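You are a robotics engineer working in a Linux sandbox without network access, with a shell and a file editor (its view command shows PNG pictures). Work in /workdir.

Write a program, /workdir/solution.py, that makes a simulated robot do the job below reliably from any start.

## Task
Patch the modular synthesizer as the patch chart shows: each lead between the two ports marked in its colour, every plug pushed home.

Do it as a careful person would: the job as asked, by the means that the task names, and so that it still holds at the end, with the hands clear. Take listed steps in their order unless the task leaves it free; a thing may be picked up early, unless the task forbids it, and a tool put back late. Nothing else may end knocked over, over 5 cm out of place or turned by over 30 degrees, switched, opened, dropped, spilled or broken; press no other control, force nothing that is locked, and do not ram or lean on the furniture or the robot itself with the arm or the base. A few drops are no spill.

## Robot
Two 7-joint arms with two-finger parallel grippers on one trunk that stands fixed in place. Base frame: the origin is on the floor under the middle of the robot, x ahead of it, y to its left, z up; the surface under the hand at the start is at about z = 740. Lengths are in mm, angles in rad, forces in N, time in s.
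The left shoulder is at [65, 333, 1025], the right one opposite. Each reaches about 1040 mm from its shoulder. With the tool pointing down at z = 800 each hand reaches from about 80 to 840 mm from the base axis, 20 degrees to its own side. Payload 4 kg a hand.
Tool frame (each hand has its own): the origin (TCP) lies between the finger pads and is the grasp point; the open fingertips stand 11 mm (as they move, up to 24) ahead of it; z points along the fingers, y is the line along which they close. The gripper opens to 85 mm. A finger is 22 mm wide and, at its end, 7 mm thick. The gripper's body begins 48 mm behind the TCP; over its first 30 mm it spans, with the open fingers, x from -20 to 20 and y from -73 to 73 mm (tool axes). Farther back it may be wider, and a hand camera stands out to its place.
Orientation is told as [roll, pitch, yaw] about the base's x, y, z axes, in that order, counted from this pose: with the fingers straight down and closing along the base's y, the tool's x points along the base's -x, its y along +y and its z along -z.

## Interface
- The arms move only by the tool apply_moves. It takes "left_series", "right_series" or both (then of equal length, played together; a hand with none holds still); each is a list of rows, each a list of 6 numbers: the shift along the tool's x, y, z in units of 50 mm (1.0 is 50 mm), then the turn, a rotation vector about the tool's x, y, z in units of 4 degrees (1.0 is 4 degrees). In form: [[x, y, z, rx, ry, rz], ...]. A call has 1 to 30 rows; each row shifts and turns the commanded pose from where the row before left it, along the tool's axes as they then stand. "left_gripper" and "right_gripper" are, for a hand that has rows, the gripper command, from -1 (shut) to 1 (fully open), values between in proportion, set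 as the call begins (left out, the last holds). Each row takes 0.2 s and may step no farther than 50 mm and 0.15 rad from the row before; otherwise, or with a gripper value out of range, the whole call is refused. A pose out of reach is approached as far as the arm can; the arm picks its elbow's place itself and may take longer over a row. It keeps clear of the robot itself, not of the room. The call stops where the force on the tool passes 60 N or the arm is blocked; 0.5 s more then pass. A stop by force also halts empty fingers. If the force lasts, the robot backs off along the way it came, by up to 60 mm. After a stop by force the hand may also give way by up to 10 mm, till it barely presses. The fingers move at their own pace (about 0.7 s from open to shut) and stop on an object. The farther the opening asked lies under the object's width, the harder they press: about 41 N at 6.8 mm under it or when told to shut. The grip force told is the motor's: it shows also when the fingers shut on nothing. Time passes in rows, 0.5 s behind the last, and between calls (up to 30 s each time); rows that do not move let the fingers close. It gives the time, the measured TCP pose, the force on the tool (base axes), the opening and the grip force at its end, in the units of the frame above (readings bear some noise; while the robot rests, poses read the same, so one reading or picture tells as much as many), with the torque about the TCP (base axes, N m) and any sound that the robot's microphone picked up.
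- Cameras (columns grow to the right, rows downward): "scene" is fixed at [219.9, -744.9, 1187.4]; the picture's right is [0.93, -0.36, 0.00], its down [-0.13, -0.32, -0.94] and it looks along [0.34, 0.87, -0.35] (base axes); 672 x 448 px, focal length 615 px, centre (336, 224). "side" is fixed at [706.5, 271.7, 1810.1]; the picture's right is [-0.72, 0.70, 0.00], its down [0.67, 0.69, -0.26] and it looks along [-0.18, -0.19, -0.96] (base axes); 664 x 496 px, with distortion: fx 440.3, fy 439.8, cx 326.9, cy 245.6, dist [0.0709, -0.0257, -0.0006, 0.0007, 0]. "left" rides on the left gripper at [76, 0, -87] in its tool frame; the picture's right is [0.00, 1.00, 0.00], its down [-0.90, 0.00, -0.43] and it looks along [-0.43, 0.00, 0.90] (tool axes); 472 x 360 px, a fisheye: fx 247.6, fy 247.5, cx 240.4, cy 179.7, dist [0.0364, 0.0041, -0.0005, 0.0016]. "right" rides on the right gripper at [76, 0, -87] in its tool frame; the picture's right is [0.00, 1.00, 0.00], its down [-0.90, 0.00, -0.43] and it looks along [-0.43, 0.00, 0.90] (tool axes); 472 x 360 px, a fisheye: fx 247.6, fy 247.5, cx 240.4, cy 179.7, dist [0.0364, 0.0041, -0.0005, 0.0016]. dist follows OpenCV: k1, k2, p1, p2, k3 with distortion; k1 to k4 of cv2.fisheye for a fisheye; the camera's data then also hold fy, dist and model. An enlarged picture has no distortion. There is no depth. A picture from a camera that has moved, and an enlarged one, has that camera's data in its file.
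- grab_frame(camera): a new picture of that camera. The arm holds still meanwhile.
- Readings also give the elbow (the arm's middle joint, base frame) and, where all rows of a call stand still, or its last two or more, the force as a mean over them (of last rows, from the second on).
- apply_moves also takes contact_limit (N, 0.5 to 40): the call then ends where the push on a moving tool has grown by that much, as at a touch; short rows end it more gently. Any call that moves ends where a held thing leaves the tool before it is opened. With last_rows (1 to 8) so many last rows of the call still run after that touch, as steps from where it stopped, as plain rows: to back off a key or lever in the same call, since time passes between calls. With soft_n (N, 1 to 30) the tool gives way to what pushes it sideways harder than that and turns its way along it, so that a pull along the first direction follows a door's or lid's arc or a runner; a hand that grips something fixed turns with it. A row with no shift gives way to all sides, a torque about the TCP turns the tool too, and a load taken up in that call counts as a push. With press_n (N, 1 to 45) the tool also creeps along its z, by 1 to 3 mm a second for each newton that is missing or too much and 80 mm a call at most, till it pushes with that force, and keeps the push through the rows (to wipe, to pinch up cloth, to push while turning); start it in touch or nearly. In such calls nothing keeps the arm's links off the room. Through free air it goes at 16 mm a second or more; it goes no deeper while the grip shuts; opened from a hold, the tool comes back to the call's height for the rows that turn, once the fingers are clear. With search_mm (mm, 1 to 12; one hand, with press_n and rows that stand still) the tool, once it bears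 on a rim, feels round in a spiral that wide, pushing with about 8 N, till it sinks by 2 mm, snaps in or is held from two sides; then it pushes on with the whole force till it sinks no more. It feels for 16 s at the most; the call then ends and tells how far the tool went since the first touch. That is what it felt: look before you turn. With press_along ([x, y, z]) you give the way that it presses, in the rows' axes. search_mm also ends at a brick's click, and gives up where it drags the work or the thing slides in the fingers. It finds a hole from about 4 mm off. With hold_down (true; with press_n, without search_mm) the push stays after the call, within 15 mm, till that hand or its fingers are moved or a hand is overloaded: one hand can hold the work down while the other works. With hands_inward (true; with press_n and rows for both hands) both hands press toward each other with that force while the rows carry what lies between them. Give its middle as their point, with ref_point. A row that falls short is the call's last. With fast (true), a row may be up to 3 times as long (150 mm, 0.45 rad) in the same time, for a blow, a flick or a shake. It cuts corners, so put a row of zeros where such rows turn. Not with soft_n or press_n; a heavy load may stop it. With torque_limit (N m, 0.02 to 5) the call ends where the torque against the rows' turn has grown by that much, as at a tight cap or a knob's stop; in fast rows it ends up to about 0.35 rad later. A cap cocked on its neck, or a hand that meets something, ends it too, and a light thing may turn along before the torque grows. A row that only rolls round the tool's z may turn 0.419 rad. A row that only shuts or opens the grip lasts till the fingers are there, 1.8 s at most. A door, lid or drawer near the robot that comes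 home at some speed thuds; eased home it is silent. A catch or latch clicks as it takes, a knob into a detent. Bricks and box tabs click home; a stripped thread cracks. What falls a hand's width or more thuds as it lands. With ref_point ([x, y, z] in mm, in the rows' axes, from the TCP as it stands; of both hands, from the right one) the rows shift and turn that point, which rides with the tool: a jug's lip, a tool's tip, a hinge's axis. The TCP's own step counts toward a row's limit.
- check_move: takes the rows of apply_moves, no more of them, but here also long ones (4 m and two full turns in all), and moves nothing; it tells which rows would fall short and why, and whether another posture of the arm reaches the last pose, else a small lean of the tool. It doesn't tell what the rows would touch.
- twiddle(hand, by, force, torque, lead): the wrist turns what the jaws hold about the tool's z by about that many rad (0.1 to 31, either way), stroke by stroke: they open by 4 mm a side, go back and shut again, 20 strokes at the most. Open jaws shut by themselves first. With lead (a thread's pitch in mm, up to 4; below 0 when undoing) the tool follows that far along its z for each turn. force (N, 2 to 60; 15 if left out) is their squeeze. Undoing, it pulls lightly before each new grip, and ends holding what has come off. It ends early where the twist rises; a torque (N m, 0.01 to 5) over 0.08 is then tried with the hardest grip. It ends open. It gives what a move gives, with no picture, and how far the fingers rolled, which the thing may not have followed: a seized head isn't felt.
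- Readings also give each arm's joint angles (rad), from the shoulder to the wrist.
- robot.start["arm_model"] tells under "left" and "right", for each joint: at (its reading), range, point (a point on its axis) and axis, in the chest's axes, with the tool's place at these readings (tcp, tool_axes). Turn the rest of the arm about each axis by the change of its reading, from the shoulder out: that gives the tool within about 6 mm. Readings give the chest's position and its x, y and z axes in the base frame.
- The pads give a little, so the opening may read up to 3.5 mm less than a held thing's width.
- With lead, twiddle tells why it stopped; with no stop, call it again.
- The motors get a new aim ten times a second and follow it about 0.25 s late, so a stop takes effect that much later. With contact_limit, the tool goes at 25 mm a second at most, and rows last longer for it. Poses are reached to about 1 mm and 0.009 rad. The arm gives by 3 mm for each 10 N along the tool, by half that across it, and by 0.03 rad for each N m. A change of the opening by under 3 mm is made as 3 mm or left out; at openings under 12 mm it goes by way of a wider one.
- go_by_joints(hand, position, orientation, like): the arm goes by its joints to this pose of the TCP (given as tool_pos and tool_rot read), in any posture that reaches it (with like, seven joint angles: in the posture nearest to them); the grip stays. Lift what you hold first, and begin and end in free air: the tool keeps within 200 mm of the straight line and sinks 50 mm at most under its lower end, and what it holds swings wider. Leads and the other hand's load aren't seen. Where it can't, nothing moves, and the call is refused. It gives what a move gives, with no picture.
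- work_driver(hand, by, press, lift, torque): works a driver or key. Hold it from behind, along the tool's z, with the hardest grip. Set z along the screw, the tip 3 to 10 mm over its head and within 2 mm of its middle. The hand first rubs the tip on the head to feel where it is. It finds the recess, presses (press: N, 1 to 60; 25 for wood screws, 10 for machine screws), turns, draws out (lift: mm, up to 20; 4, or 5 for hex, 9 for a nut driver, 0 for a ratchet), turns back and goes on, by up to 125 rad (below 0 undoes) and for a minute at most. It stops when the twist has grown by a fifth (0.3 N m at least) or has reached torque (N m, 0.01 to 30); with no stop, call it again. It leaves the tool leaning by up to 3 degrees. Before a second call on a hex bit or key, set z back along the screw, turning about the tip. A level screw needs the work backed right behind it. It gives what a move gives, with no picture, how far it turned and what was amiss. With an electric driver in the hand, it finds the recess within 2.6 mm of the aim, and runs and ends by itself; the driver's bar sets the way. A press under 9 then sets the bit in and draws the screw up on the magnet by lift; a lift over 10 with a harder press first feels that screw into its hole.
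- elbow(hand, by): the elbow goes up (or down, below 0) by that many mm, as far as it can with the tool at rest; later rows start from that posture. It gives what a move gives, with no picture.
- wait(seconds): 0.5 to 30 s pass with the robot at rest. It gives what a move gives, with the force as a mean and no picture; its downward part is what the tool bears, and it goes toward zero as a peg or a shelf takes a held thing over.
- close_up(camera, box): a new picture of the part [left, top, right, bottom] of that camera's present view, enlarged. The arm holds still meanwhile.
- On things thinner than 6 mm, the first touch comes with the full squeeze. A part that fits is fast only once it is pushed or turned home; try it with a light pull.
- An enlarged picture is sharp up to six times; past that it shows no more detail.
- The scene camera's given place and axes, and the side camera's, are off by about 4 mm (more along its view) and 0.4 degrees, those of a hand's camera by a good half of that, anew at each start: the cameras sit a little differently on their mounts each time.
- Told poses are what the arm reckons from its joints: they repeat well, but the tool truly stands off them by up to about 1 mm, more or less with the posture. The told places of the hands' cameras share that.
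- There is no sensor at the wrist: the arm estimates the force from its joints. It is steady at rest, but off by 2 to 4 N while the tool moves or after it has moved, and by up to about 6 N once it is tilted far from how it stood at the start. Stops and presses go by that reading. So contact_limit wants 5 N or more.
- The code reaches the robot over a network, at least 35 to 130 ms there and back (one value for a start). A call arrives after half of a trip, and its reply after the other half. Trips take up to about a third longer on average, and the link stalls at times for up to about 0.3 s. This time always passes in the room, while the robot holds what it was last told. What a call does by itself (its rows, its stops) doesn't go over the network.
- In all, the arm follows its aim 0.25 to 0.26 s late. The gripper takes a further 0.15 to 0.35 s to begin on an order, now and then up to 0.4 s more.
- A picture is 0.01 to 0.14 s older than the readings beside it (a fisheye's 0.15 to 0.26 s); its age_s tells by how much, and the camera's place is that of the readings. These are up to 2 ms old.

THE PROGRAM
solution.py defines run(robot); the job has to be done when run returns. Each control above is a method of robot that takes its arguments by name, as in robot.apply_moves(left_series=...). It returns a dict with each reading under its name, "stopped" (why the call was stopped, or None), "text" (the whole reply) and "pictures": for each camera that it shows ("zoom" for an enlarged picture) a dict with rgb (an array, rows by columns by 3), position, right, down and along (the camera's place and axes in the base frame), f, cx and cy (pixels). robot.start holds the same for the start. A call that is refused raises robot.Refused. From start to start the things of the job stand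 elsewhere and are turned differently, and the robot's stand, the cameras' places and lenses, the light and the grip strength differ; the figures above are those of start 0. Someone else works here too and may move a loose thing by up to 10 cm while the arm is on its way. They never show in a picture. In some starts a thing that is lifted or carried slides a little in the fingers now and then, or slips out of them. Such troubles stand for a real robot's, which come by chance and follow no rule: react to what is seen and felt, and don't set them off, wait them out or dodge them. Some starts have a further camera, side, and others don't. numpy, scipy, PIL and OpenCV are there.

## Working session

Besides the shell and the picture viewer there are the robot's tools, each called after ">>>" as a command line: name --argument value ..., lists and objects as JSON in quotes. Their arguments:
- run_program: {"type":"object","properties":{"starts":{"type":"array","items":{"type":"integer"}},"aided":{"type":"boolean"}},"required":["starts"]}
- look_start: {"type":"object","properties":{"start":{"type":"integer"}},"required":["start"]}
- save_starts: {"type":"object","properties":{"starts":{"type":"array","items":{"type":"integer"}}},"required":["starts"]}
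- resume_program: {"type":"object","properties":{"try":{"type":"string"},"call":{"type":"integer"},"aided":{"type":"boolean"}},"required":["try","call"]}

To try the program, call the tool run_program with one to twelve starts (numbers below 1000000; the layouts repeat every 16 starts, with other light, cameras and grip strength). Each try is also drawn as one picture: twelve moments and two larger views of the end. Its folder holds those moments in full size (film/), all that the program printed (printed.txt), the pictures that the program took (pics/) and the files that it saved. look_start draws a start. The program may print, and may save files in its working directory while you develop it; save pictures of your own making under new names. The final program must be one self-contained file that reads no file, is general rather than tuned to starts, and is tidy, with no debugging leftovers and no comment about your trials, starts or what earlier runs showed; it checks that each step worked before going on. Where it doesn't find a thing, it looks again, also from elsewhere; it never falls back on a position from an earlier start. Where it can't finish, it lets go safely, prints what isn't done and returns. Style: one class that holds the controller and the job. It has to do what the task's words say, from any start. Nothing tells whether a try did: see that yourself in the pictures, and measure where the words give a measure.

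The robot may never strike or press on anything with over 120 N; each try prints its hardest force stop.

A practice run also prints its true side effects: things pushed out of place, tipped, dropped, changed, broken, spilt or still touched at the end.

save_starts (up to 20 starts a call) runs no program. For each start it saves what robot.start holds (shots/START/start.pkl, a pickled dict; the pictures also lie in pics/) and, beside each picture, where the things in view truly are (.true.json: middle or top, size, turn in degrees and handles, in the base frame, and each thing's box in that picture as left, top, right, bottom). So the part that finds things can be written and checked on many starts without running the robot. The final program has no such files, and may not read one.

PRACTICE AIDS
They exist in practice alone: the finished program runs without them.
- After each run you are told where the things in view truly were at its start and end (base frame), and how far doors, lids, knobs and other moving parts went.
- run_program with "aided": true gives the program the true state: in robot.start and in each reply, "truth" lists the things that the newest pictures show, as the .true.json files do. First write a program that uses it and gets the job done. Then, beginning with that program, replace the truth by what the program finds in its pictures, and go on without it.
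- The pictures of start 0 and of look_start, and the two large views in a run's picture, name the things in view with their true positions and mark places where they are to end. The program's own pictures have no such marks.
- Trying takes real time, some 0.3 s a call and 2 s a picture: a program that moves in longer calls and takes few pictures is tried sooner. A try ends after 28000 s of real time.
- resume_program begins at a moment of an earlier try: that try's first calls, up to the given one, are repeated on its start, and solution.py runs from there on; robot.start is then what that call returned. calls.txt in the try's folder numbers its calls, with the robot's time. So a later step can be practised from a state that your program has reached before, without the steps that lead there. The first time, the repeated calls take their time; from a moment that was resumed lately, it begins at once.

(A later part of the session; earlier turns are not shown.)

```bash
cd /workdir; for r in 70 65; do echo == $r; grep -n "^##" runs/026_start$r/log.txt | grep -v "standing\|register\|azimuth\|press 30 0.0" | cut -c1-230 | head -75; done
```

```text
== 70
4:## calib right True [-0.6 -1.1 -0.2]
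7:## calib left True [-2.2  0.5 -1.8]
15:## panel [648.6 104.6 788.2] 1.0 [ 0.1 -0.1]
28:## wall 500.6131362180816 396.0 card [ 827.4 -124.9  739.3] [1002.5  285.1 1022.5]
29:## lying red 290 0.82 [540.5 209.4 743.4] err [-0.4  2.9 -0.6] tilt 90; 0.73 [501.2 208.3 743.4] err [ 0.3  2.8 -0.6] tilt 90;
31:## lying red 60 0.97 [500.2 207.8 743.4] err [-0.8  2.3 -0.6] tilt 90; 0.96 [540.  209.1 743.4] err [-0.9  2.6 -0.6] tilt 90;
32:## lying blue 290 0.63 [654.4 332.9 743.4] err [ 0.3  2.4 -0.6] tilt 90; 0.62 [614.8 337.6 743.4] err [ 0.6  2.1 -0.6] tilt 90;
34:## lying blue 60 0.92 [653.3 333.3 743.4] err [-0.9  2.8 -0.6] tilt 90; 0.92 [613.7 338.2 743.4] err [-0.5  2.7 -0.6] tilt 90;
35:## lying orange 290 0.79 [775.7 229.2 743.4] err [-0.2  1.7 -0.6] tilt 90; 0.77 [815.7 232.1 743.4] err [-0.1  1.6 -0.6] tilt 90;
37:## lying orange 60 0.97 [774.6 229.1 743.4] err [-1.3  1.6 -0.6] tilt 90; 0.97 [814.4 231.6 743.4] err [-1.5  1.1 -0.6] tilt 90;
38:## lying black 290 0.74 [803.3 322.9 743.4] no truth; 0.69 [763.6 324.1 743.4] no truth;
40:## lying black 60 0.73 [801.9 322.9 743.4] no truth; 0.69 [762.4 322.7 743.4] no truth;
44:## lying yellow 290 0.78 [ 560.  -105.1  743.4] err [-0.6 -1.7 -0.6] tilt 90; 0.77 [ 598.3 -115.6  743.4] err [-1.3 -1.2 -0.6] tilt 90;
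46:## lying yellow 60 0.94 [ 560.3 -105.5  743.4] err [-0.3 -2.1 -0.6] tilt 90; 0.93 [ 598.6 -116.6  743.4] err [-1.  -2.1 -0.6] tilt 90;
47:## lying green 290 0.81 [558.5 -20.8 743.4] err [-1.3 -2.3 -0.6] tilt 90; 0.81 [518.9 -15.1 743.4] err [-0.9 -1.6 -0.6] tilt 90;
49:## lying green 60 0.96 [518.9 -15.1 743.4] err [-0.9 -1.6 -0.6] tilt 90; 0.96 [558.6 -20.4 743.4] err [-1.2 -1.9 -0.6] tilt 90;
50:## lying purple 290 0.78 [ 757.1 -149.2  743.4] no truth; 0.76 [ 793.5 -132.7  743.4] no truth;
52:## lying purple 60 0.95 [ 793.8 -132.4  743.4] no truth; 0.94 [ 757.6 -149.5  743.4] no truth;
53:## order ['red', 'yellow', 'blue', 'purple', 'orange', 'green', 'black'] {'red': [(0, 0), (1, 0)], 'yellow': [(0, 1), (2, 0)], 'blue': [(1, 1), (3, 0)], 'green': [(2, 1), (4, 1)], 'purple': [(3, 1), (5, 1)], 'orange': [(3, 2), 
54:## STEP red {'left': None, 'right': None}
58:## lying red 110 0.89 [500.1 204.1 743.4] err [-0.8 -1.4 -0.6] tilt 90; 0.88 [539.9 205.4 743.4] err [-1.  -1.1 -0.6] tilt 90;
59:## grasps 0.4s c4.8 a0.0 s45 [498.6 249.1] lean[0. 0.]; c4.8 a0.8 s45 [538.6 250.4] lean[0. 4.]; c5.0 a0.8 s60 [538.6 265.4] lean[0. 4.]; c5.0 a0.0 s60 [497.4 264. ] lean[ 0. -0.];
62:## lying red 20 0.90 [499.9 203.7 743.4] err [-1.  -1.8 -0.6] tilt 90;
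63:## grasps 0.2s c4.9 a0.0 s45 [498.3 248.7] lean[ 0. -0.]; c5.2 a0.0 s60 [497.4 263.7] lean[ 0. -0.]; c5.9 a0.0 s75 [496.4 278.6] lean[ 0. -0.]; c1.6 a0.0 s0 [499.9 203.7] lean[0. 0.];
69:## touch 1.0
74:## STEP red {'left': 'across', 'right': None}
81:## dangling [397.6  27.7 856.2] lean [1.7 2.6] 0.83 err [-0.4 -0.2 -0.3] tilt 4
86:## STEP red {'left': 'across', 'right': 'upright'}
92:## STEP red {'left': None, 'right': 'upright'}
97:## dangling [408.1  -9.4 868.3] lean [-3.  -7.6] 0.82 err [-1.  -0.6 -1.2] tilt 9
102:## STEP red {'left': 'upright', 'right': 'upright'}
125:## STEP red {'left': None, 'right': 'upright'}
144:## STEP yellow {'left': None, 'right': None}
151:## lying yellow 110 0.86 [ 602.2 -116.3  743.4] err [ 2.6 -1.9 -0.6] tilt 90; 0.85 [ 563.9 -105.4  743.4] err [ 3.3 -2.  -0.6] tilt 90;
152:## grasps 0.3s c4.6 a0.0 s105 [ 533.3 -205.6] lean[0. 0.]; c4.6 a0.0 s105 [ 575.2 -217.7] lean[0. 0.]; c4.5 a0.0 s90 [ 579.  -203.2] lean[ 0. -0.]; c5.4 a0.0 s90 [ 538.4 -191.6] lean[0. 0.];
155:## lying yellow 20 0.88 [ 563.4 -105.3  743.4] err [ 2.8 -1.8 -0.6] tilt 90;
156:## grasps 0.2s c4.7 a0.0 s105 [ 533.  -205.5] lean[0. 0.]; c5.5 a0.0 s90 [ 538.1 -191.5] lean[0. 0.]; c8.2 a0.0 s75 [ 543.1 -177.4] lean[0. 0.]; c8.0 a0.0 s60 [ 547.5 -163. ] lean[0. 0.];
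162:## touch 1.5
167:## STEP yellow {'left': None, 'right': 'across'}
170:## TROUBLE the lead slipped out of the right hand
171:## STEP yellow {'left': None, 'right': None}
175:## wall 499.61082435850534 396.0 card [ 827.4 -124.9  739.3] [1002.5  285.1 1022.5]
179:## lying yellow 290 0.62 [529.6 -80.6 743.4] err [ 7.5  0.9 -1.6] tilt 85; 0.53 [529.7 -65.5 743.4] err [ 7.8 16.  -1.6] tilt 85;
181:## lying yellow 60 0.88 [510.7 -75.6 743.4] err [ 3.3 -9.  -4.6] tilt 86;
185:## lying yellow 110 0.76 [517.5 -58.1 743.4] err [-8.2  7.5 -2.6] tilt 80;
186:## grasps 0.2s c18.3 a8.3 s75 [555.8   2.6] lean[23.  4.]; c6.4 a0.0 s0 [517.5 -58.1] lean[0. 0.];
189:## TROUBLE the yellow lead is no longer where it was
190:## STEP yellow {'left': None, 'right': None}
195:## wall 499.61082435850534 396.0 card [ 827.4 -124.9  739.3] [1002.5  285.1 1022.5]
199:## lying yellow 290 0.52 [515.3  10.2 743.4] err [77.5 76.1 -1.6] tilt 85; 0.48 [558.3   2.8 743.4] err [120.3  68.9  -1.6] tilt 85;
205:## lying yellow 290 0.74 [401.7  51.8 743.4] err [ 0.3  2.2 -1.6] tilt 90; 0.71 [401.7  12.8 743.4] err [ 1.2 -0.4 -3.6] tilt 78;
207:## lying yellow 60 0.96 [399.3  15.4 743.4] err [-1.2  3.3 -3.6] tilt 77; 0.95 [400.1  52.5 743.4] err [-1.3  2.9 -1.6] tilt 90;
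211:## lying yellow 110 0.88 [400.7  44.5 743.4] err [ 1.3  0.8 -1.6] tilt 90; 0.86 [401.1   3.8 743.4] err [ 1.7  0.2 -1.6] tilt 90;
212:## grasps 0.3s c5.0 a0.0 s105 [499.8 -30.4] lean[0. 0.]; c5.0 a0.0 s105 [503.1  22. ] lean[0. 0.]; c4.4 a0.0 s90 [488.5  24.9] lean[0. 0.]; c4.4 a0.0 s90 [485.7 -25.9] lean[0. 0.];
215:## lying yellow 20 0.88 [400.5   3.3 743.4] err [ 1.  -0.3 -1.6] tilt 90;
216:## grasps 0.2s c6.0 a0.0 s105 [498.9 -31.5] lean[0. 0.]; c4.4 a0.0 s90 [485.  -26.5] lean[0. 0.]; c4.2 a0.0 s75 [471.7 -19.6] lean[0. 0.]; c4.1 a0.0 s60 [457.9 -13.8] lean[0. 0.];
222:## touch 1.3
227:## STEP yellow {'left': None, 'right': 'across'}
234:## dangling [398.5 -47.4 857.5] lean [ 1.5 -3.9] 0.83 err [-1.5 -0.5 -1. ] tilt 5
239:## STEP yellow {'left': 'upright', 'right': 'across'}
245:## STEP yellow {'left': 'upright', 'right': None}
250:## dangling [400.9   0.1 877.5] lean [2.6 5.2] 0.9 err [ 0.  -0.8  1. ] tilt 7
255:## STEP yellow {'left': 'upright', 'right': 'upright'}
270:## press 30 4.2 off [ 0.7 -0.4  4.2] rot [-0.1 -0.7 -0.1]
273:## press 38 4.3 off [0.8 0.4 4.3] rot [-2.1 -0.6  1.6]
279:## press 40 0.1 off [-3.1  0.1 -2.8] rot [-0.6 -5.  -0.3]
291:## TROUBLE the yellow plug does not stand home in its jack
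292:## STEP yellow {'left': None, 'right': 'upright'}
304:## STEP yellow {'left': 'upright', 'right': 'upright'}
320:## STEP yellow {'left': None, 'right': 'upright'}
339:## STEP blue {'left': None, 'right': None}
346:## lying blue 110 0.87 [612.7 334.2 743.4] err [-1.5 -1.3 -0.6] tilt 90; 0.87 [652.3 329.3 743.4] err [-1.9 -1.1 -0.6] tilt 90;
347:## grasps 0.3s c5.4 a1.0 s75 [662.4 403.6] lean[16. -0.]; c5.4 a1.0 s75 [620.5 408.7] lean[16.  0.]; c4.5 a0.2 s60 [619.3 393.8] lean[8. 0.]; c4.5 a0.2 s60 [660.1 388.8] lean[ 8. -0.];
350:## TROUBLE the blue lead is no longer where it was
351:## STEP blue {'left': None, 'right': None}
== 65
4:## calib right True [-4.7  0.9  2.6]
7:## calib left True [ 2.1 -1.7 -2.3]
15:## panel [651.7  98.8 789.8] -8.1 [-0.   0.1]
28:## wall 495.836010426434 397.0 card [779.2 -81.2 740.2] [ 956.1  331.2 1024.9]
29:## lying red 290 0.76 [481.7 321.8 745. ] err [1.4 0.4 1. ] tilt 90; 0.76 [516.7 339.8 745. ] err [ 2.4 -0.5  0. ] tilt 90;
31:## lying red 60 0.95 [480.6 321.6 745. ] err [0.3 0.3 1. ] tilt 90; 0.94 [515.2 340.7 745. ] err [0.9 0.4 0. ] tilt 90;
32:## lying blue 290 0.62 [511.  216.1 745. ] err [ 2.9 -0.4  1. ] tilt 90; 0.62 [550.7 214.2 745. ] err [ 2.6 -0.3  1. ] tilt 90;
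34:## lying blue 60 0.96 [509.1 216.9 745. ] err [1.  0.4 1. ] tilt 90; 0.96 [549. 215. 745.] err [0.9 0.5 1. ] tilt 90;
35:## lying orange 290 0.81 [641.8 336.6 745. ] err [1.9 0.1 1. ] tilt 90; 0.79 [681.6 339.2 745. ] err [ 1.7 -0.3  1. ] tilt 90;
37:## lying orange 60 0.92 [640.2 336.6 745. ] err [0.3 0.2 1. ] tilt 90; 0.92 [680.  339.7 745. ] err [0.1 0.2 1. ] tilt 90;
38:## lying black 290 0.80 [712.1 346.2 745. ] no truth; 0.77 [751.5 350.4 745. ] no truth;
40:## lying black 60 0.80 [710.6 346.  745. ] no truth; 0.71 [749.9 350.5 745. ] no truth;
44:## lying yellow 290 0.75 [486.8 -34.1 745. ] err [-0.4 -0.8  1. ] tilt 90; 0.73 [454.  -11.5 745. ] err [ 0.8 -1.3  1. ] tilt 90;
46:## lying yellow 60 0.98 [487.  -33.4 745. ] err [-0.1 -0.2  1. ] tilt 90; 0.97 [454.1 -11.  745. ] err [ 0.9 -0.8  1. ] tilt 90;
47:## lying green 290 0.76 [ 589.8 -166.5  745. ] err [-0.3 -1.   1. ] tilt 90; 0.74 [ 550.1 -168.3  745. ] err [ 0.  -0.8  1. ] tilt 90;
49:## lying green 60 0.91 [ 590.1 -167.   745. ] err [-0.  -1.5  1. ] tilt 90; 0.91 [ 550.2 -169.   745. ] err [ 0.1 -1.5  1. ] tilt 90;
50:## lying purple 290 0.80 [ 705.1 -169.8  745. ] no truth; 0.79 [ 742.  -154.4  745. ] no truth;
52:## lying purple 60 0.94 [ 742.  -154.4  745. ] no truth; 0.93 [ 705.2 -170.   745. ] no truth;
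53:## order ['red', 'yellow', 'blue', 'purple', 'orange', 'green', 'black'] {'red': [(0, 0), (1, 0)], 'yellow': [(0, 1), (2, 0)], 'blue': [(1, 1), (3, 0)], 'green': [(2, 1), (4, 1)], 'purple': [(3, 1), (5, 1)], 'orange': [(3, 2), 
54:## STEP red {'left': None, 'right': None}
58:## lying red 110 0.86 [514.6 340.6 745. ] err [0.3 0.2 0. ] tilt 90; 0.85 [479.9 321.5 745. ] err [-0.4  0.2  1. ] tilt 90;
59:## grasps 0.3s c4.5 a0.2 s45 [493.3 380.2] lean[8. 0.]; c4.8 a0.0 s45 [458.2 360.9] lean[0. 0.]; c4.5 a0.0 s60 [450.6 373.8] lean[0. 2.]; c5.2 a1.0 s60 [486.6 393.6] lean[16.  0.];
62:## lying red 20 0.90 [514.6 340.2 745. ] err [ 0.3 -0.1  0. ] tilt 90;
63:## grasps 0.2s c4.4 a0.2 s45 [493.4 380. ] lean[ 8. -0.]; c5.1 a1.0 s60 [486.8 393.4] lean[16.  0.]; c7.2 a1.6 s75 [480.  406.7] lean[16.  4.]; c10.2 a0.0 s0 [514.6 340.2] lean[ 0. -0.];
69:## touch -0.4
74:## STEP red {'left': 'across', 'right': None}
81:## dangling [403.   35.6 844.2] lean [-1.4  3.2] 0.8 err [ 0.   0.7 -0.3] tilt 4
86:## STEP red {'left': 'across', 'right': 'upright'}
92:## STEP red {'left': None, 'right': 'upright'}
97:## dangling [387.2 -11.3 867.4] lean [ 0.8 -5.3] 0.84 err [ 0.2 -0.5 -1.1] tilt 6
102:## STEP red {'left': 'upright', 'right': 'upright'}
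125:## STEP red {'left': None, 'right': 'upright'}
143:## STEP yellow {'left': None, 'right': None}
151:## lying yellow 110 0.84 [455.5 -10.6 745. ] err [ 2.3 -0.4  1. ] tilt 90; 0.83 [488.4 -33.2 745. ] err [1.3 0.1 1. ] tilt 90;
152:## grasps 0.3s c4.5 a0.0 s105 [394.9 -96.3] lean[0. 0.]; c4.5 a0.0 s105 [ 431.4 -121.2] lean[0. 0.]; c4.3 a0.0 s90 [403.7 -84.1] lean[0. 0.]; c4.5 a0.0 s90 [ 439.3 -108.5] lean[0. 0.];
155:## lying yellow 20 0.88 [455.2 -11.7 745. ] err [ 2.  -1.4  1. ] tilt 90;
156:## grasps 0.2s c4.4 a0.0 s105 [394.6 -97.3] lean[0. 0.]; c4.3 a0.0 s90 [403.6 -85.3] lean[ 0. -0.]; c4.2 a0.0 s75 [412.3 -73.1] lean[ 0. -0.]; c4.0 a0.0 s60 [421.1 -61. ] lean[0. 0.];
162:## touch -0.1
167:## STEP yellow {'left': None, 'right': 'across'}
174:## dangling [400.  -47.9 854.6] lean [ 1.5 -2.2] 0.84 err [-0.  -1.9 -2.9] tilt 4
179:## STEP yellow {'left': 'upright', 'right': 'across'}
185:## STEP yellow {'left': 'upright', 'right': None}
190:## dangling [401.6   0.4 875.9] lean [2.4 4.2] 0.91 err [-0.3 -0.4 -0.6] tilt 5
195:## STEP yellow {'left': 'upright', 'right': 'upright'}
218:## STEP yellow {'left': None, 'right': 'upright'}
236:## STEP blue {'left': None, 'right': None}
244:## lying blue 110 0.84 [508.2 217.  745. ] err [0.1 0.5 1. ] tilt 90; 0.83 [548.1 214.8 745. ] err [-0.   0.3  1. ] tilt 90;
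245:## grasps 0.3s c4.4 a0.0 s75 [519.4 290.5] lean[0. 0.]; c4.5 a0.0 s75 [558.1 288.8] lean[0. 0.]; c4.3 a0.0 s60 [514.9 276.2] lean[0. 0.]; c4.4 a0.0 s60 [553.9 274.4] lean[0. 0.];
248:## lying blue 20 0.89 [508.6 217.  745. ] err [0.6 0.5 1. ] tilt 90;
249:## grasps 0.2s c4.3 a0.0 s75 [519.8 290.7] lean[0. 0.]; c4.1 a0.0 s60 [515.4 276.4] lean[0. 0.]; c4.4 a0.0 s90 [524.2 305. ] lean[0. 0.]; c4.0 a0.0 s45 [512.2 261.8] lean[0. 0.];
255:## touch -0.4
260:## STEP blue {'left': 'across', 'right': None}
263:## TROUBLE the lead slipped out of the left hand
264:## STEP blue {'left': None, 'right': None}
268:## wall 497.1263063098523 397.0 card [779.2 -81.2 740.2] [ 956.1  331.2 1024.9]
272:## lying blue 290 0.62 [418.3  19.5 745. ] err [-8.6 -7.6  0. ] tilt 90;
274:## lying blue 60 1.00 [426.2  26.6 745. ] err [-0.7 -0.4  0. ] tilt 90;
277:## lying blue 110 0.85 [428.3  27.  745. ] err [ 1.5 -0.1  0. ] tilt 90; 0.85 [349.4 133.  745. ] err [ 2.  -0.7  0. ] tilt 90;
278:## grasps 0.3s c4.1 a0.0 s75 [313.9  67.5] lean[0. 0.]; c4.5 a0.0 s75 [367.2 -15.1] lean[0. 0.]; c3.9 a0.0 s60 [322.8  79.5] lean[0. 0.]; c4.2 a0.0 s60 [380.8  -9.4] lean[0. 0.];
281:## lying blue 20 0.88 [348.7 133.6 745. ] err [ 1.3 -0.   0. ] tilt 90;
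282:## grasps 0.2s c4.1 a0.0 s75 [312.4  68.4] lean[0. 0.]; c4.0 a0.0 s60 [321.6  80.2] lean[0. 0.]; c4.2 a0.0 s90 [302.7  56.9] lean[0. 0.]; c3.8 a0.0 s45 [329.4  93. ] lean[0. 0.];
288:## touch -0.5
293:## STEP blue {'left': None, 'right': 'across'}
300:## dangling [385.  -37.3 842.3] lean [-12.4 -14. ] 0.76 err [-0.3 -0.7 -1.1] tilt 20
305:## STEP blue {'left': 'upright', 'right': 'across'}
311:## STEP blue {'left': 'upright', 'right': None}
316:## dangling [384.2   7.3 873.6] lean [14.1 -6.8] 0.9 err [ 0.6  0.1 -0.9] tilt 16
321:## STEP blue {'left': 'upright', 'right': 'upright'}
342:## STEP blue {'left': None, 'right': 'upright'}
361:## STEP purple {'left': None, 'right': None}
368:## lying purple 110 0.84 [ 743.9 -152.2  745. ] no truth; 0.84 [ 707.2 -168.1  745. ] no truth;
369:## grasps 0.3s c2.2 a0.0 s0 [ 707.2 -168.1] lean[ 0. -0.]; c2.6 a0.0 s0 [ 743.9 -152.2] lean[ 0. -0.]; c4.3 a0.0 s45 [ 724.4 -209.7] lean[0. 0.]; c4.3 a0.0 s60 [ 730.1 -223.5] lean[0. 0.];
372:## lying purple 20 0.90 [ 706.5 -167.6  745. ] no truth;
373:## grasps 0.2s c3.3 a0.0 s0 [ 706.5 -167.6] lean[ 0. -0.]; c4.3 a0.0 s60 [ 729.4 -223. ] lean[ 0. -0.]; c4.4 a0.0 s45 [ 724.1 -209. ] lean[0. 0.]; c4.5 a0.0 s75 [ 734.6 -237. ] lean[ 0. -0.];
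379:## touch -0.4
```

```bash
cd /workdir && sed -n '63,75p;156,171p' runs/026_start70/log.txt | cut -c1-330; echo; sed -n '249,264p' runs/026_start65/log.txt | cut -c1-330; echo; sed -n '255,292p' runs/026_start70/log.txt | cut -c1-420
```

```text
## grasps 0.2s c4.9 a0.0 s45 [498.3 248.7] lean[ 0. -0.]; c5.2 a0.0 s60 [497.4 263.7] lean[ 0. -0.]; c5.9 a0.0 s75 [496.4 278.6] lean[ 0. -0.]; c1.6 a0.0 s0 [499.9 203.7] lean[0. 0.];
40 t80 apply |l n6 [498.6 248.8 815.2] w15.2 F[ 1. -1. -1.] q[ 0.7  0.7  0.8  1.8  2.5 -0.8  1.9] el[ 284.  160. 1337.] 
41 t83 apply |l n11 [498.8 248.9 770.8] w15.2 F[ 1.  0. -0.] q[ 0.6  0.8  0.7  1.9  2.4 -0.7  2. ] el[ 311.  157. 1316.] 
42 t85 apply |l n17 [498.9 248.2 763.9] w15.2 F[ 1. -1. -1.] q[ 0.6  0.8  0.7  1.9  2.4 -0.7  2. ] el[ 315.  157. 1312.] stopped in row 8 (left hand): the force on the tool changed by as much as was asked; the commanded pose now lies on the row's line, as far along as the tool got
43 t86 apply |l n12 [498.9 248.2 763.9] w15.2 F[ 1. -1. -2.] q[ 0.6  0.8  0.7  1.9  2.4 -0.7  2. ] el[ 315.  157. 1312.] stopped in row 3 (left hand): the force on the tool changed by as much as was asked; the commanded pose now lies on the row's line, as far along as the tool got
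44 t87 apply |l n2 [499.  248.2 763.9] w15.2 F[ 1. -1. -2.] q[ 0.6  0.8  0.7  1.9  2.4 -0.7  2. ] el[ 315.  158. 1312.] 
## touch 1.0
45 t88 apply |l n1 [499.1 248.3 764. ] w2.9 F[ 2. -1.  1.] q[ 0.6  0.8  0.7  1.9  2.4 -0.7  2. ] el[ 314.  158. 1312.] 
46 t90 apply |l n8 [498.3 248.9 825.7] w2.9 F[-3. -2. -1.] q[ 0.7  0.7  0.8  1.8  2.5 -0.9  1.9] el[ 279.  164. 1344.] 
47 t94 apply |l n15 [ 498.6  248.2 1129.4] w2.9 F[-0. -1. -1.] q[ 0.8  0.4  1.   1.2  2.8 -1.7  1.6] el[ 187.  218. 1410.] 
48 t96 go_by |l n0 [ 420.   248.8 1129.6] w2.9 F[-0. -1. -2.] q[ 1.2  0.3  1.3  1.5  2.9 -1.6  1.6] el[ 106.  228. 1431.] 
## STEP red {'left': 'across', 'right': None}
49 t107 go_by |l n0 [ 399.6   69.9 1130.1] w2.9 F[ 0. -1. -1.] q[ 1.3  0.4  1.   1.3  2.8 -1.7 -1.9] el[ 108.  184. 1417.] 
## grasps 0.2s c4.7 a0.0 s105 [ 533.  -205.5] lean[0. 0.]; c5.5 a0.0 s90 [ 538.1 -191.5] lean[0. 0.]; c8.2 a0.0 s75 [ 543.1 -177.4] lean[0. 0.]; c8.0 a0.0 s60 [ 547.5 -163. ] lean[0. 0.];
112 t224 apply |r n9 [ 532.6 -205.5  814.6] w15.2 F[-1.  0.  2.] q[ 0.6  0.7  0.6  1.7  2.6 -0.9  1.4] el[ 299. -170. 1332.] 
113 t227 apply |r n10 [ 532.7 -205.7  774. ] w15.2 F[0. 0. 1.] q[ 0.6  0.8  0.5  1.7  2.6 -0.8  1.5] el[ 320. -166. 1312.] 
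114 t229 apply |r n17 [ 532.8 -205.4  764.4] w15.2 F[ 1. -1.  2.] q[ 0.6  0.8  0.5  1.7  2.6 -0.7  1.5] el[ 325. -164. 1306.] stopped in row 9 (right hand): the force on the tool changed by as much as was asked; the commanded pose now lies on the row's line, as far along as the tool got
115 t231 apply |r n10 [ 532.8 -205.3  764.4] w15.2 F[0. 0. 1.] q[ 0.6  0.8  0.5  1.7  2.6 -0.7  1.5] el[ 325. -165. 1306.] stopped in row 4 (right hand): the force on the tool changed by as much as was asked; the commanded pose now lies on the row's line, as far along as the tool got
116 t232 apply |r n2 [ 532.8 -205.4  764.4] w15.2 F[0. 0. 1.] q[ 0.6  0.8  0.5  1.7  2.6 -0.7  1.5] el[ 325. -165. 1307.] 
## touch 1.5
117 t233 apply |r n1 [ 532.7 -205.4  764.4] w2.9 F[-0. -0.  1.] q[ 0.6  0.8  0.5  1.7  2.6 -0.7  1.5] el[ 325. -165. 1307.] 
118 t235 apply |r n8 [ 532.9 -205.3  824.8] w2.4 F[-0. -0.  1.] q[ 0.6  0.7  0.6  1.7  2.7 -0.9  1.4] el[ 294. -170. 1336.] 
119 t238 apply |r n12 [ 533.5 -205.9 1070.1] w2.0 F[ 0. -1.  1.] q[ 0.7  0.5  0.7  1.2  2.8 -1.5  1.2] el[ 220. -215. 1397.] 
120 t240 go_by |r n0 [ 419.6 -150.4 1070. ] w1.1 F[ 2. -1.  1.] q[ 1.3  0.3  1.2  1.6  2.8 -1.5  1.1] el[ 110. -189. 1418.] 
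## STEP yellow {'left': None, 'right': 'across'}
121 t250 go_by |r n0 [ 400.1  -70.3 1070. ] w0.0 F[-0. -1.  1.] q[ 1.4  0.4  1.   1.5  2.8 -1.5 -1.9] el[ 104. -170. 1412.] stopped (right hand): the held thing left the tool; the commanded pose is now the measured one
122 t252 wait 
## TROUBLE the lead slipped out of the right hand
## STEP yellow {'left': None, 'right': None}

## grasps 0.2s c4.3 a0.0 s75 [519.8 290.7] lean[0. 0.]; c4.1 a0.0 s60 [515.4 276.4] lean[0. 0.]; c4.4 a0.0 s90 [524.2 305. ] lean[0. 0.]; c4.0 a0.0 s45 [512.2 261.8] lean[0. 0.];
184 t346 apply |l n8 [519.5 290.6 816.9] w14.3 F[-2.  2. -2.] q[ 0.5  0.7  0.7  1.8  2.6 -0.8  2.3] el[ 306.  198. 1340.] 
185 t349 apply |l n11 [520.5 290.9 772.7] w14.3 F[-0.  1. -1.] q[ 0.5  0.8  0.6  1.8  2.5 -0.7  2.3] el[ 332.  198. 1317.] 
186 t352 apply |l n17 [520.4 290.6 764.2] w14.8 F[-0.  0.  1.] q[ 0.5  0.8  0.6  1.8  2.5 -0.7  2.3] el[ 337.  199. 1313.] stopped in row 9 (left hand): the force on the tool changed by as much as was asked; the commanded pose now lies on the row's line, as far along as the tool got
187 t353 apply |l n11 [520.4 290.5 764.2] w14.8 F[-1.  0.  1.] q[ 0.5  0.8  0.6  1.8  2.5 -0.7  2.3] el[ 337.  199. 1313.] stopped in row 3 (left hand): the force on the tool changed by as much as was asked; the commanded pose now lies on the row's line, as far along as the tool got
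188 t354 apply |l n2 [520.5 290.5 764.2] w14.8 F[-1.  1.  0.] q[ 0.5  0.8  0.6  1.8  2.5 -0.7  2.3] el[ 337.  199. 1313.] 
## touch -0.4
189 t355 apply |l n1 [520.4 290.5 764.6] w2.9 F[-0.  1.  0.] q[ 0.5  0.8  0.6  1.8  2.5 -0.7  2.3] el[ 337.  199. 1313.] 
190 t357 apply |l n8 [519.6 291.1 826.4] w2.9 F[-3.  1. -1.] q[ 0.5  0.7  0.7  1.8  2.6 -0.9  2.3] el[ 301.  202. 1345.] 
191 t360 apply |l n13 [ 519.7  290.6 1100.2] w2.3 F[-0.  0. -1.] q[ 0.6  0.4  0.8  1.3  2.8 -1.6  2. ] el[ 210.  242. 1408.] 
192 t363 go_by |l n0 [ 419.8  290.3 1099.6] w2.3 F[-1.  1.  0.] q[ 1.2  0.3  1.4  1.6  2.9 -1.5  2.1] el[ 112.  231. 1430.] 
## STEP blue {'left': 'across', 'right': None}
193 t371 go_by |l n0 [ 420.7  142.5 1102.7] w0.0 F[-1.  3.  0.] q[ 1.3  0.3  1.1  1.4  2.9 -1.5 -0.6] el[ 109.  200. 1422.] heard: thud, thud / stopped (left hand): the held thing left the tool; the commanded pose is now the measured one
194 t372 wait 
## TROUBLE the lead slipped out of the left hand
## STEP blue {'left': None, 'right': None}

## STEP yellow {'left': 'upright', 'right': 'upright'}
185 t367 apply |l n7 [450.1  75.5 955.8] w8.8 F[-0. -1. -1.] q[ 0.4  0.3  0.3  2.4  1.1 -0.8 -0.5] el[ 179.  283. 1426.] MARGIN j4 0.10 |r n7 [450.1 -75.  955.2] w8.8 F[1. 0. 1.] q[ 0.8  0.4  0.8  2.4  1.2 -1.  -0.6] el[ 172. -217. 1414.] MARGIN j4 0.08 
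186 t369 go_by |l n0 [489.3 129.1 951. ] w8.8 F[-1. -0.  0.] q[ 0.6  0.3  0.5  2.5  0.9 -0.8 -0.5] el[ 177.  264. 1424.] MARGIN j4 0.06 
187 t371 go_by |r n0 [498.5 -25.5 934.3] w8.8 F[ 2.  1. -0.] q[ 0.7  0.4  0.4  2.3  0.7 -0.7 -0.5] el[ 199. -213. 1405.] 
188 t373 go_by |l n0 [528.9 182.2 942.1] w8.8 F[-1. -1. -1.] q[ 0.6  0.4  0.5  2.5  0.6 -0.7 -0.4] el[ 191.  251. 1417.] MARGIN j4 0.05 
189 t375 go_by |r n0 [546.6  24.  915.1] w8.8 F[1. 1. 1.] q[ 0.9  0.6  0.4  2.2  0.3 -0.5 -0.4] el[ 206. -154. 1378.] 
190 t377 go_by |l n0 [567.6 235.9 894.4] w8.8 F[ 1. -1. -1.] q[ 0.5  0.6  0.4  2.4  0.1 -0.8 -0.3] el[ 259.  231. 1382.] MARGIN j4 0.08 
191 t380 go_by |r n0 [594.7  73.3 894.7] w8.8 F[ 2. -0.  1.] q[ 1.   0.7  0.3  1.9 -0.2 -0.4 -0.1] el[ 221. -108. 1344.] 
192 close_up {'camera': 'left', 'box': [210, 118, 391, 246]}
## register left (0, 1) 4.3 [646.3 224.1 787.7] [ 0.2 -0.2]
193 t381 go_by |l n0 [604.  231.  856.9] w8.8 F[-1. -1. -1.] q[ 0.5  0.7  0.3  2.3  0.1 -0.8 -0.3] el[ 308.  216. 1345.] 
## azimuth -10 held err [ 0.7  0.1 -1.6] tilt 3
194 t382 apply |l n4 [634.2 225.9 840.5] w8.8 F[1. 1. 0.] q[ 0.4  0.8  0.3  2.2  0.2 -0.8 -0.3] el[ 326.  218. 1331.] 
195 t386 apply |l n5 [634.3 225.8 821.7] w8.8 F[ 0. -0. -1.] q[ 0.4  0.8  0.3  2.3  0.1 -0.9 -0.3] el[ 347.  207. 1307.] the left tool went since the first touch: [-0.7, -0.1, -5.3] / stopped in row 5 (left hand): it sank and bears again, or is held from two sides; the commanded pose is now the measured one
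196 t388 wait 
## press 30 4.2 off [ 0.7 -0.4  4.2] rot [-0.1 -0.7 -0.1]
197 t389 apply |l n2 [635.3 225.7 822.1] w8.8 F[-1.  0.  3.] q[ 0.4  0.8  0.3  2.2  0.1 -0.8 -0.3] el[ 340.  212. 1316.] 
198 t406 apply |l n5 [634.4 226.5 821.8] w8.8 F[ 0. -2.  5.] q[ 0.4  0.8  0.3  2.3  0.1 -0.9 -0.3] el[ 349.  215. 1308.] the left tool went since the first touch: [-1.0, 0.9, -0.3]
## press 38 4.3 off [0.8 0.4 4.3] rot [-2.1 -0.6  1.6]
199 t407 apply |l n1 [634.3 226.6 821.7] w15.6 F[-0.  0. -1.] q[ 0.4  0.8  0.3  2.3  0.1 -0.9 -0.3] el[ 348.  215. 1309.] 
200 t408 apply |l n2 [633.7 228.9 817.8] w15.6 F[-0. -1.  0.] q[ 0.4  0.8  0.3  2.2  0.1 -0.8 -0.3] el[ 344.  219. 1314.] 
201 t410 apply |l n1 [633.2 226.  817.8] w8.8 F[ 0. -3. -1.] q[ 0.4  0.8  0.3  2.2  0.1 -0.8 -0.3] el[ 343.  219. 1316.] 
202 t426 apply |l n5 [630.5 226.2 814.7] w8.8 F[-1.  1.  1.] q[ 0.4  0.9  0.3  2.3  0.1 -1.1 -0.2] el[ 370.  208. 1283.] the left tool went since the first touch: [-2.7, 0.0, -3.1] / stopped in row 5 (left hand): it sank and bears again, or is held from two sides; the commanded pose is now the measured one
203 t428 wait 
## press 40 0.1 off [-3.1  0.1 -2.8] rot [-0.6 -5.  -0.3]
204 t429 apply |l n1 [630.8 226.6 813.9] w19.6 F[ 0.  1. -1.] q[ 0.4  0.9  0.3  2.3  0.1 -1.1 -0.2] el[ 370.  209. 1282.] 
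205 t430 apply |l n4 [603.7 230.7 857.4] w19.6 F[ 0.  1. -0.] q[ 0.4  0.7  0.3  2.3  0.1 -0.8 -0.2] el[ 311.  230. 1348.] 
206 t432 go_by |l n0 [564.4 237.1 892.4] w19.6 F[ 1. -1. -2.] q[ 0.5  0.6  0.3  2.5  0.1 -0.8 -0.2] el[ 263.  235. 1381.] MARGIN j4 0.07 
207 close_up {'camera': 'left', 'box': [196, 125, 290, 228]}
## standing (0, 1) yellow 0.72 6.0
208 t433 go_by |l n0 [589.2 232.9 927.8] w19.6 F[-0.  0. -1.] q[ 0.5  0.5  0.4  2.4  0.2 -0.6 -0.3] el[ 228.  246. 1401.] 
209 close_up {'camera': 'left', 'box': [198, 169, 285, 262]}
## standing (0, 1) yellow 0.67 6.5
210 t435 go_by |l n0 [544.3 239.4 946.6] w19.6 F[ 1. -0.  0.] q[ 0.6  0.3  0.5  2.5  0.2 -0.6 -0.3] el[ 183.  254. 1420.] MARGIN j4 0.05 
211 close_up {'camera': 'left', 'box': [203, 142, 279, 227]}
## standing (0, 1) yellow 0.75 5.0
## TROUBLE the yellow plug does not stand home in its jack
## STEP yellow {'left': None, 'right': 'upright'}
```

```bash
cd /workdir && grep -n "^##" runs/026_start70/log.txt | grep -v "standing\|register\|azimuth\|press 30 0.0\|wall\|lying .* 290\|lying .* 60 " | cut -c1-200 | sed -n '62,130p'
```

```text
389:## touch 1.0
394:## STEP blue {'left': 'across', 'right': None}
401:## dangling [403.7  49.7 844.9] lean [ 2.2 -4.4] 0.72 err [-0.2 -1.4  0.4] tilt 4
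406:## STEP blue {'left': 'across', 'right': 'upright'}
412:## STEP blue {'left': None, 'right': 'upright'}
417:## dangling [396.3  -2.2 871. ] lean [ -4.8 -13.1] 0.82 err [-0.8 -0.5 -1.5] tilt 15
422:## STEP blue {'left': 'upright', 'right': 'upright'}
443:## STEP blue {'left': None, 'right': 'upright'}
456:## press 30 6.3 off [-4.2 -0.2  6.3] rot [-0.9 -0.7 -0.6]
460:## press 38 0.0 off [-3.2 -2.  -2.5] rot [ 2.9 -5.4  1. ]
466:## STEP purple {'left': None, 'right': None}
473:## lying purple 110 0.84 [ 760.3 -147.9  743.4] no truth; 0.83 [ 796.7 -131.3  743.4] no truth;
474:## grasps 0.3s c1.1 a0.1 s0 [ 760.3 -147.9] lean[ 0. -4.]; c2.5 a1.4 s0 [ 796.7 -131.3] lean[ 8. -8.]; c4.5 a0.2 s45 [ 779.1 -188.8] lean[ 0. -4.]; c4.9 a0.5 s60 [ 784.7 -202.7] lean[ 8. -4.];
477:## lying purple 20 0.90 [ 760.1 -148.7  743.4] no truth;
478:## grasps 0.2s c2.5 a0.1 s0 [ 760.1 -148.7] lean[ 0. -4.]; c4.7 a0.2 s45 [ 778.9 -189.6] lean[ 0. -4.]; c5.0 a0.5 s60 [ 784.8 -203.4] lean[ 8. -4.]; c5.1 a0.5 s75 [ 790.4 -217.2] lean[ 8. -4.];
484:## touch 1.0
489:## STEP purple {'left': None, 'right': 'across'}
496:## dangling [388.6  -5.9 869. ] lean [-3.1 -2.7] 0.84 no truth
501:## STEP purple {'left': 'upright', 'right': 'across'}
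507:## STEP purple {'left': 'upright', 'right': None}
512:## dangling [395.6  -6.1 867.5] lean [2.6 3.6] 0.86 no truth
517:## STEP purple {'left': 'upright', 'right': 'upright'}
538:## STEP purple {'left': None, 'right': 'upright'}
557:## STEP orange {'left': None, 'right': None}
564:## lying orange 110 0.90 [775.4 226.8 743.4] err [-0.5 -0.7 -0.6] tilt 90; 0.88 [815.2 229.7 743.4] err [-0.7 -0.8 -0.6] tilt 90;
565:## grasps 0.6s c10.8 a3.9 s105 [727.3 309.7] lean[-23.  -4.]; c10.9 a0.3 s45 [805.9 272.8] lean[-8.  2.]; c18.0 a7.5 s0 [815.2 229.7] lean[-8.  8.]; c18.2 a3.3 s60 [795.  282.9] lean[-8. -4.];
570:## lying orange 20 0.89 [776.2 226.  743.4] err [ 0.3 -1.5 -0.6] tilt 90;
571:## grasps 0.4s c10.9 a5.1 s105 [727.5 309. ] lean[-23.  -4.]; c35.9 a21.8 s90 [740.8 302. ] lean[-23.  -5.]; c48.7 a30.2 s75 [753.8 294.5] lean[-23.  -5.]; c53.0 a35.5 s60 [764.1 283.9] lean[-23. 
577:## touch 0.3
582:## STEP orange {'left': 'across', 'right': None}
589:## dangling [393.8  45.2 870.7] lean [ 6.8 24.8] 0.79 err [ 0.  -2.1  0.3] tilt 28
594:## STEP orange {'left': 'across', 'right': 'upright'}
600:## STEP orange {'left': None, 'right': 'upright'}
605:## dangling [401.4   1.5 866.2] lean [12.4  4. ] 0.89 err [-1.3 -0.3 -1.3] tilt 14
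610:## STEP orange {'left': 'upright', 'right': 'upright'}
629:## STEP orange {'left': None, 'right': 'upright'}
647:## STEP green {'left': None, 'right': None}
653:## lying green 110 0.83 [469.3 -73.7 743.4] err [ 2.6 -1.4 -1.6] tilt 90;
654:## grasps 0.2s c4.5 a0.0 s75 [ 507.5 -138.1] lean[0. 0.]; c4.5 a0.0 s60 [ 499.4 -125.5] lean[0. 0.]; c4.6 a0.0 s90 [ 515.6 -150.7] lean[0. 0.]; c4.7 a0.0 s105 [ 523.9 -163.1] lean[0. 0.];
659:## lying green 20 0.81 [460.2 -81.2 743.4] err [ 2.8 -0.8 -1.6] tilt 90; 0.56 [466.5 -68.3 743.4] err [-0.2  4.  -1.6] tilt 90;
660:## grasps 0.3s c4.1 a0.0 s60 [ 476.  -139.1] lean[0. 0.]; c4.2 a0.0 s75 [ 480.  -153.5] lean[0. 0.]; c4.4 a0.0 s90 [ 484.4 -167.8] lean[0. 0.]; c4.5 a0.0 s75 [ 504.  -133.2] lean[0. 0.];
663:## lying green 20 0.82 [459.6 -81.3 743.4] err [ 2.2 -0.8 -1.6] tilt 90; 0.57 [466.3 -68.9 743.4] err [-0.4  3.4 -1.6] tilt 90;
664:## grasps 0.3s c4.1 a0.0 s60 [ 474.8 -139.3] lean[0. 0.]; c4.2 a0.0 s75 [ 479.  -153.7] lean[0. 0.]; c4.4 a0.0 s90 [ 483.5 -168. ] lean[0. 0.]; c4.8 a0.0 s75 [ 503.7 -133.9] lean[0. 0.];
670:## touch 1.4
675:## STEP green {'left': None, 'right': 'across'}
682:## dangling [393.5 -35.7 852.6] lean [ 1.1 -3.1] 0.76 err [-1.4  0.2 -0.9] tilt 4
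687:## STEP green {'left': 'upright', 'right': 'across'}
693:## STEP green {'left': 'upright', 'right': None}
698:## dangling [401.9   6.3 873.1] lean [3.3 4.8] 0.85 err [ 0.  -1.5  1.6] tilt 6
703:## STEP green {'left': 'upright', 'right': 'upright'}
724:## STEP green {'left': None, 'right': 'upright'}
743:## STEP black {'left': None, 'right': None}
750:## lying black 110 0.78 [713.3 363.4 743.4] no truth;
751:## grasps 0.2s c0.7 a0.0 s0 [713.3 363.4] lean[0. 0.]; c5.2 a1.0 s45 [741.1 398.5] lean[16.  0.]; c5.7 a1.4 s60 [749.8 410.6] lean[16. -4.]; c6.8 a2.3 s75 [758.2 423. ] lean[23. -2.];
756:## lying black 20 0.74 [711.9 363.6 743.4] no truth;
757:## grasps 0.2s c0.7 a0.0 s0 [711.9 363.6] lean[0. 0.]; c5.2 a1.0 s45 [739.9 398.9] lean[16. -0.]; c5.9 a1.6 s60 [748.4 411.1] lean[16. -4.]; c6.8 a2.3 s75 [757.1 423.3] lean[23. -2.];
763:## touch 0.7
768:## STEP black {'left': 'across', 'right': None}
775:## dangling [394.6   2.1 864.6] lean [-4.4  0.9] 0.92 no truth
780:## STEP black {'left': 'across', 'right': 'upright'}
786:## STEP black {'left': None, 'right': 'upright'}
791:## dangling [391.8   4.5 864.5] lean [ 4.7 -4.7] 0.92 no truth
796:## STEP black {'left': 'upright', 'right': 'upright'}
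817:## STEP black {'left': None, 'right': 'upright'}
831:## press 30 4.3 off [ 0.4 -1.4  4.3] rot [ 0.1 -0.5  0.5]
835:## press 38 4.0 off [ 0.  -1.9  4. ] rot [ 1.6 -1.4  1.1]
841:## press 40 3.2 off [ 0.4 -1.9  3.2] rot [ 1.9 -1.   1.4]
842:## TROUBLE the black plug did not go home
843:## STEP black {'left': None, 'right': 'upright'}
```

```bash
cd /workdir && grep -n "^##" runs/026_start68/log.txt | grep -v "standing\|register\|azimuth\|press 30 0.0\|wall\|lying .* 290\|lying .* 60 \|blue" | cut -c1-190 | sed -n '28,100p'
```

```text
209:## STEP yellow {'left': 'upright', 'right': 'upright'}
230:## STEP yellow {'left': None, 'right': 'upright'}
257:## grasps 0.3s c6.5 a2.2 s75 [549.7 425.7] lean[23.  0.]; c7.1 a2.4 s75 [605.8 424.4] lean[23. -4.]; c5.2 a1.0 s60 [552.4 410.9] lean[16.  0.]; c5.8 a1.5 s60 [600.  410.6] lean[16. -4.];
273:## grasps 0.3s c6.5 a2.2 s75 [550.3 425.6] lean[23.  0.]; c7.2 a2.4 s75 [606.5 424.4] lean[23. -4.]; c5.1 a1.0 s60 [552.6 410.7] lean[16.  2.]; c6.1 a1.9 s60 [600.6 410.6] lean[16. -4.];
289:## grasps 0.3s c6.5 a2.2 s75 [550.1 425.2] lean[23.  0.]; c7.2 a2.5 s75 [605.9 424. ] lean[23. -4.]; c5.1 a1.0 s60 [552.5 410.4] lean[16.  2.]; c6.4 a2.2 s60 [600.4 410.2] lean[23. -0.];
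305:## grasps 0.3s c6.5 a2.2 s75 [550.  424.9] lean[23.  0.]; c7.1 a2.4 s75 [605.7 424. ] lean[23. -4.]; c5.1 a1.0 s60 [552.3 410.1] lean[16.  0.]; c5.8 a1.6 s60 [600.3 410. ] lean[16. -4.];
321:## grasps 0.3s c6.5 a2.2 s75 [550.5 425.2] lean[23.  0.]; c7.1 a2.4 s75 [606.4 423.9] lean[23. -4.]; c5.1 a1.0 s60 [553.  410.5] lean[16. -0.]; c5.7 a1.5 s60 [600.9 410. ] lean[16. -4.];
337:## grasps 0.3s c6.5 a2.2 s75 [550.3 425.5] lean[23.  0.]; c7.0 a2.4 s75 [606.  424.4] lean[23. -2.]; c5.1 a1.0 s60 [552.4 410.7] lean[16. -0.]; c5.5 a1.3 s60 [600.5 410.5] lean[16. -4.];
342:## STEP purple {'left': None, 'right': None}
346:## lying purple 110 0.86 [ 623.7 -123.9  745. ] no truth; 0.78 [ 584.3 -117.2  745. ] no truth;
347:## grasps 0.3s c0.9 a0.0 s0 [ 623.7 -123.9] lean[0. 0.]; c4.0 a0.0 s45 [ 576.8 -161.5] lean[0. 0.]; c4.1 a0.0 s45 [ 616.6 -168.1] lean[0. 0.]; c4.2 a0.0 s60 [ 574.2 -176.3] lean[0. 0.];
350:## lying purple 20 0.90 [ 624.9 -123.8  745. ] no truth;
351:## grasps 0.2s c1.3 a0.0 s0 [ 624.9 -123.8] lean[ 0. -0.]; c4.2 a0.0 s45 [ 617.8 -168.2] lean[0. 0.]; c4.2 a0.0 s60 [ 615.7 -183. ] lean[0. 0.]; c4.4 a0.0 s75 [ 613.9 -197.8] lean[0. 0.]
357:## touch -0.2
362:## STEP purple {'left': None, 'right': 'across'}
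369:## dangling [403.8  -3.8 867.8] lean [ 1.8 -2.5] 0.82 no truth
374:## STEP purple {'left': 'upright', 'right': 'across'}
380:## STEP purple {'left': 'upright', 'right': None}
385:## dangling [405.2  -5.1 867. ] lean [-0.8  3.6] 0.85 no truth
390:## STEP purple {'left': 'upright', 'right': 'upright'}
411:## STEP purple {'left': None, 'right': 'upright'}
430:## STEP orange {'left': None, 'right': None}
437:## lying orange 110 0.87 [633.2 349.9 745. ] err [-1.9 -0.6  1. ] tilt 90; 0.86 [672.9 347.1 745. ] err [-2.2 -0.4  1. ] tilt 90;
438:## grasps 0.3s c0.8 a0.0 s0 [633.2 349.9] lean[ 0. -0.]; c1.1 a0.0 s0 [672.9 347.1] lean[0. 0.]; c4.3 a0.2 s45 [635.2 394.7] lean[8. 0.]; c4.6 a0.2 s45 [677.2 391.9] lean[8. 0.];
441:## lying orange 20 0.91 [633.6 350.3 745. ] err [-1.5 -0.2  1. ] tilt 90;
442:## grasps 0.2s c1.1 a0.0 s0 [633.6 350.3] lean[0. 0.]; c5.4 a0.2 s45 [635.9 395.2] lean[8. 0.]; c6.0 a1.0 s60 [634.5 410.1] lean[16. -0.];
449:## touch -0.3
454:## STEP orange {'left': 'across', 'right': None}
461:## dangling [392.5   4.3 868.4] lean [-0.   1.6] 0.9 err [-0.5  1.3 -1.1] tilt 2
466:## STEP orange {'left': 'across', 'right': 'upright'}
472:## STEP orange {'left': None, 'right': 'upright'}
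477:## dangling [396.9   3.2 868.9] lean [ 1.4 -3.9] 0.87 err [ 0.9 -0.9 -0.6] tilt 4
482:## STEP orange {'left': 'upright', 'right': 'upright'}
501:## STEP orange {'left': None, 'right': 'upright'}
519:## STEP green {'left': None, 'right': None}
525:## lying green 110 0.78 [535.   11.5 745. ] err [-0.3  0.   0. ] tilt 90;
526:## grasps 0.3s c4.6 a0.0 s105 [541.  -92.6] lean[ 0. -2.]; c5.0 a0.5 s90 [541.4 -77.6] lean[ 0. -4.]; c5.0 a0.9 s60 [543.2 -47.7] lean[ 0. -4.]; c5.2 a0.9 s75 [542.5 -62.6] lean[ 0. -4.]
529:## lying green 20 0.87 [534.9  10.  745. ] err [-0.4 -1.6  0. ] tilt 90;
530:## grasps 0.3s c4.6 a0.0 s105 [540.7 -94.2] lean[ 0. -2.]; c4.8 a0.4 s90 [540.9 -79.2] lean[ 0. -4.]; c5.0 a0.8 s60 [543.1 -49.3] lean[ 0. -4.]; c5.4 a1.1 s75 [542.1 -64.3] lean[ 0. -4.]
536:## touch -0.2
541:## STEP green {'left': None, 'right': 'across'}
552:## TROUBLE no green plug was seen dangling
553:## STEP green {'left': None, 'right': 'across'}
559:## TROUBLE the lead slipped out of the right hand
560:## STEP green {'left': None, 'right': None}
562:## TROUBLE the left arm was stopped: stopped (right hand): the held thing left the tool; the commanded pose is now the measured one
563:## STEP green {'left': None, 'right': None}
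582:## lying green 110 0.78 [435.3  63.7 745. ] err [-0.7 -0.3  0. ] tilt 90; 0.77 [419.8  72.8 745. ] err [-0.8  0.4  0. ] tilt 90;
583:## grasps 0.3s c3.9 a0.0 s45 [438.8 113.6] lean[0. 0.]; c4.0 a0.0 s45 [467.6  95. ] lean[0. 0.]; c4.1 a0.0 s60 [445.3 127. ] lean[ 0. -0.]; c4.1 a0.0 s60 [480.  103.3] lean[0. 0.];
586:## lying green 20 0.85 [435.9  63.1 745. ] err [-0.2 -1.   0. ] tilt 90; 0.85 [420.5  72.1 745. ] err [-0.1 -0.3  0. ] tilt 90;
587:## grasps 0.3s c4.1 a0.0 s45 [439.6 112.8] lean[0. 0.]; c4.1 a0.0 s60 [480.5 102.9] lean[0. 0.]; c4.2 a0.0 s45 [468.2  94.3] lean[ 0. -0.]; c4.3 a0.0 s75 [493.8 109.7] lean[0. 0.];
593:## touch -0.2
598:## STEP green {'left': 'across', 'right': None}
605:## dangling [400.   33.6 855.2] lean [0.  0.2] 0.8 err [ 0.   0.6 -0.3] tilt 0
610:## STEP green {'left': 'across', 'right': 'upright'}
616:## STEP green {'left': None, 'right': 'upright'}
621:## dangling [416.7  -0.2 871.7] lean [-3.1 -8.3] 0.8 err [ 1.6 -1.4 -1.7] tilt 7
626:## STEP green {'left': 'upright', 'right': 'upright'}
647:## STEP green {'left': None, 'right': 'upright'}
659:## press 30 13.1 off [ 0.1  5.5 13.1] rot [-0.6  1.  -1.7]
660:## TROUBLE the green plug did not go home
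661:## STEP green {'left': None, 'right': 'upright'}
671:## press 30 9.9 off [-4.3 -1.6  9.9] rot [-0.2  0.6 -0.5]
674:## press 38 8.1 off [-4.1 -7.4  8.1] rot [0.1 1.3 4.2]
679:## TROUBLE the plug in the jack was missed
680:## STEP green {'left': None, 'right': None}
701:## STEP green {'left': 'upright', 'right': None}
705:## TROUBLE go_by_joints was refused: it found no way there; nothing moved
706:## STEP green {'left': 'upright', 'right': None}
708:## TROUBLE go_by_joints was refused: it found no way there; nothing moved
709:## STEP green {'left': 'upright', 'right': None}
712:## TROUBLE go_by_joints was refused: it found no way there; nothing moved
713:## STEP green {'left': 'upright', 'right': None}
```

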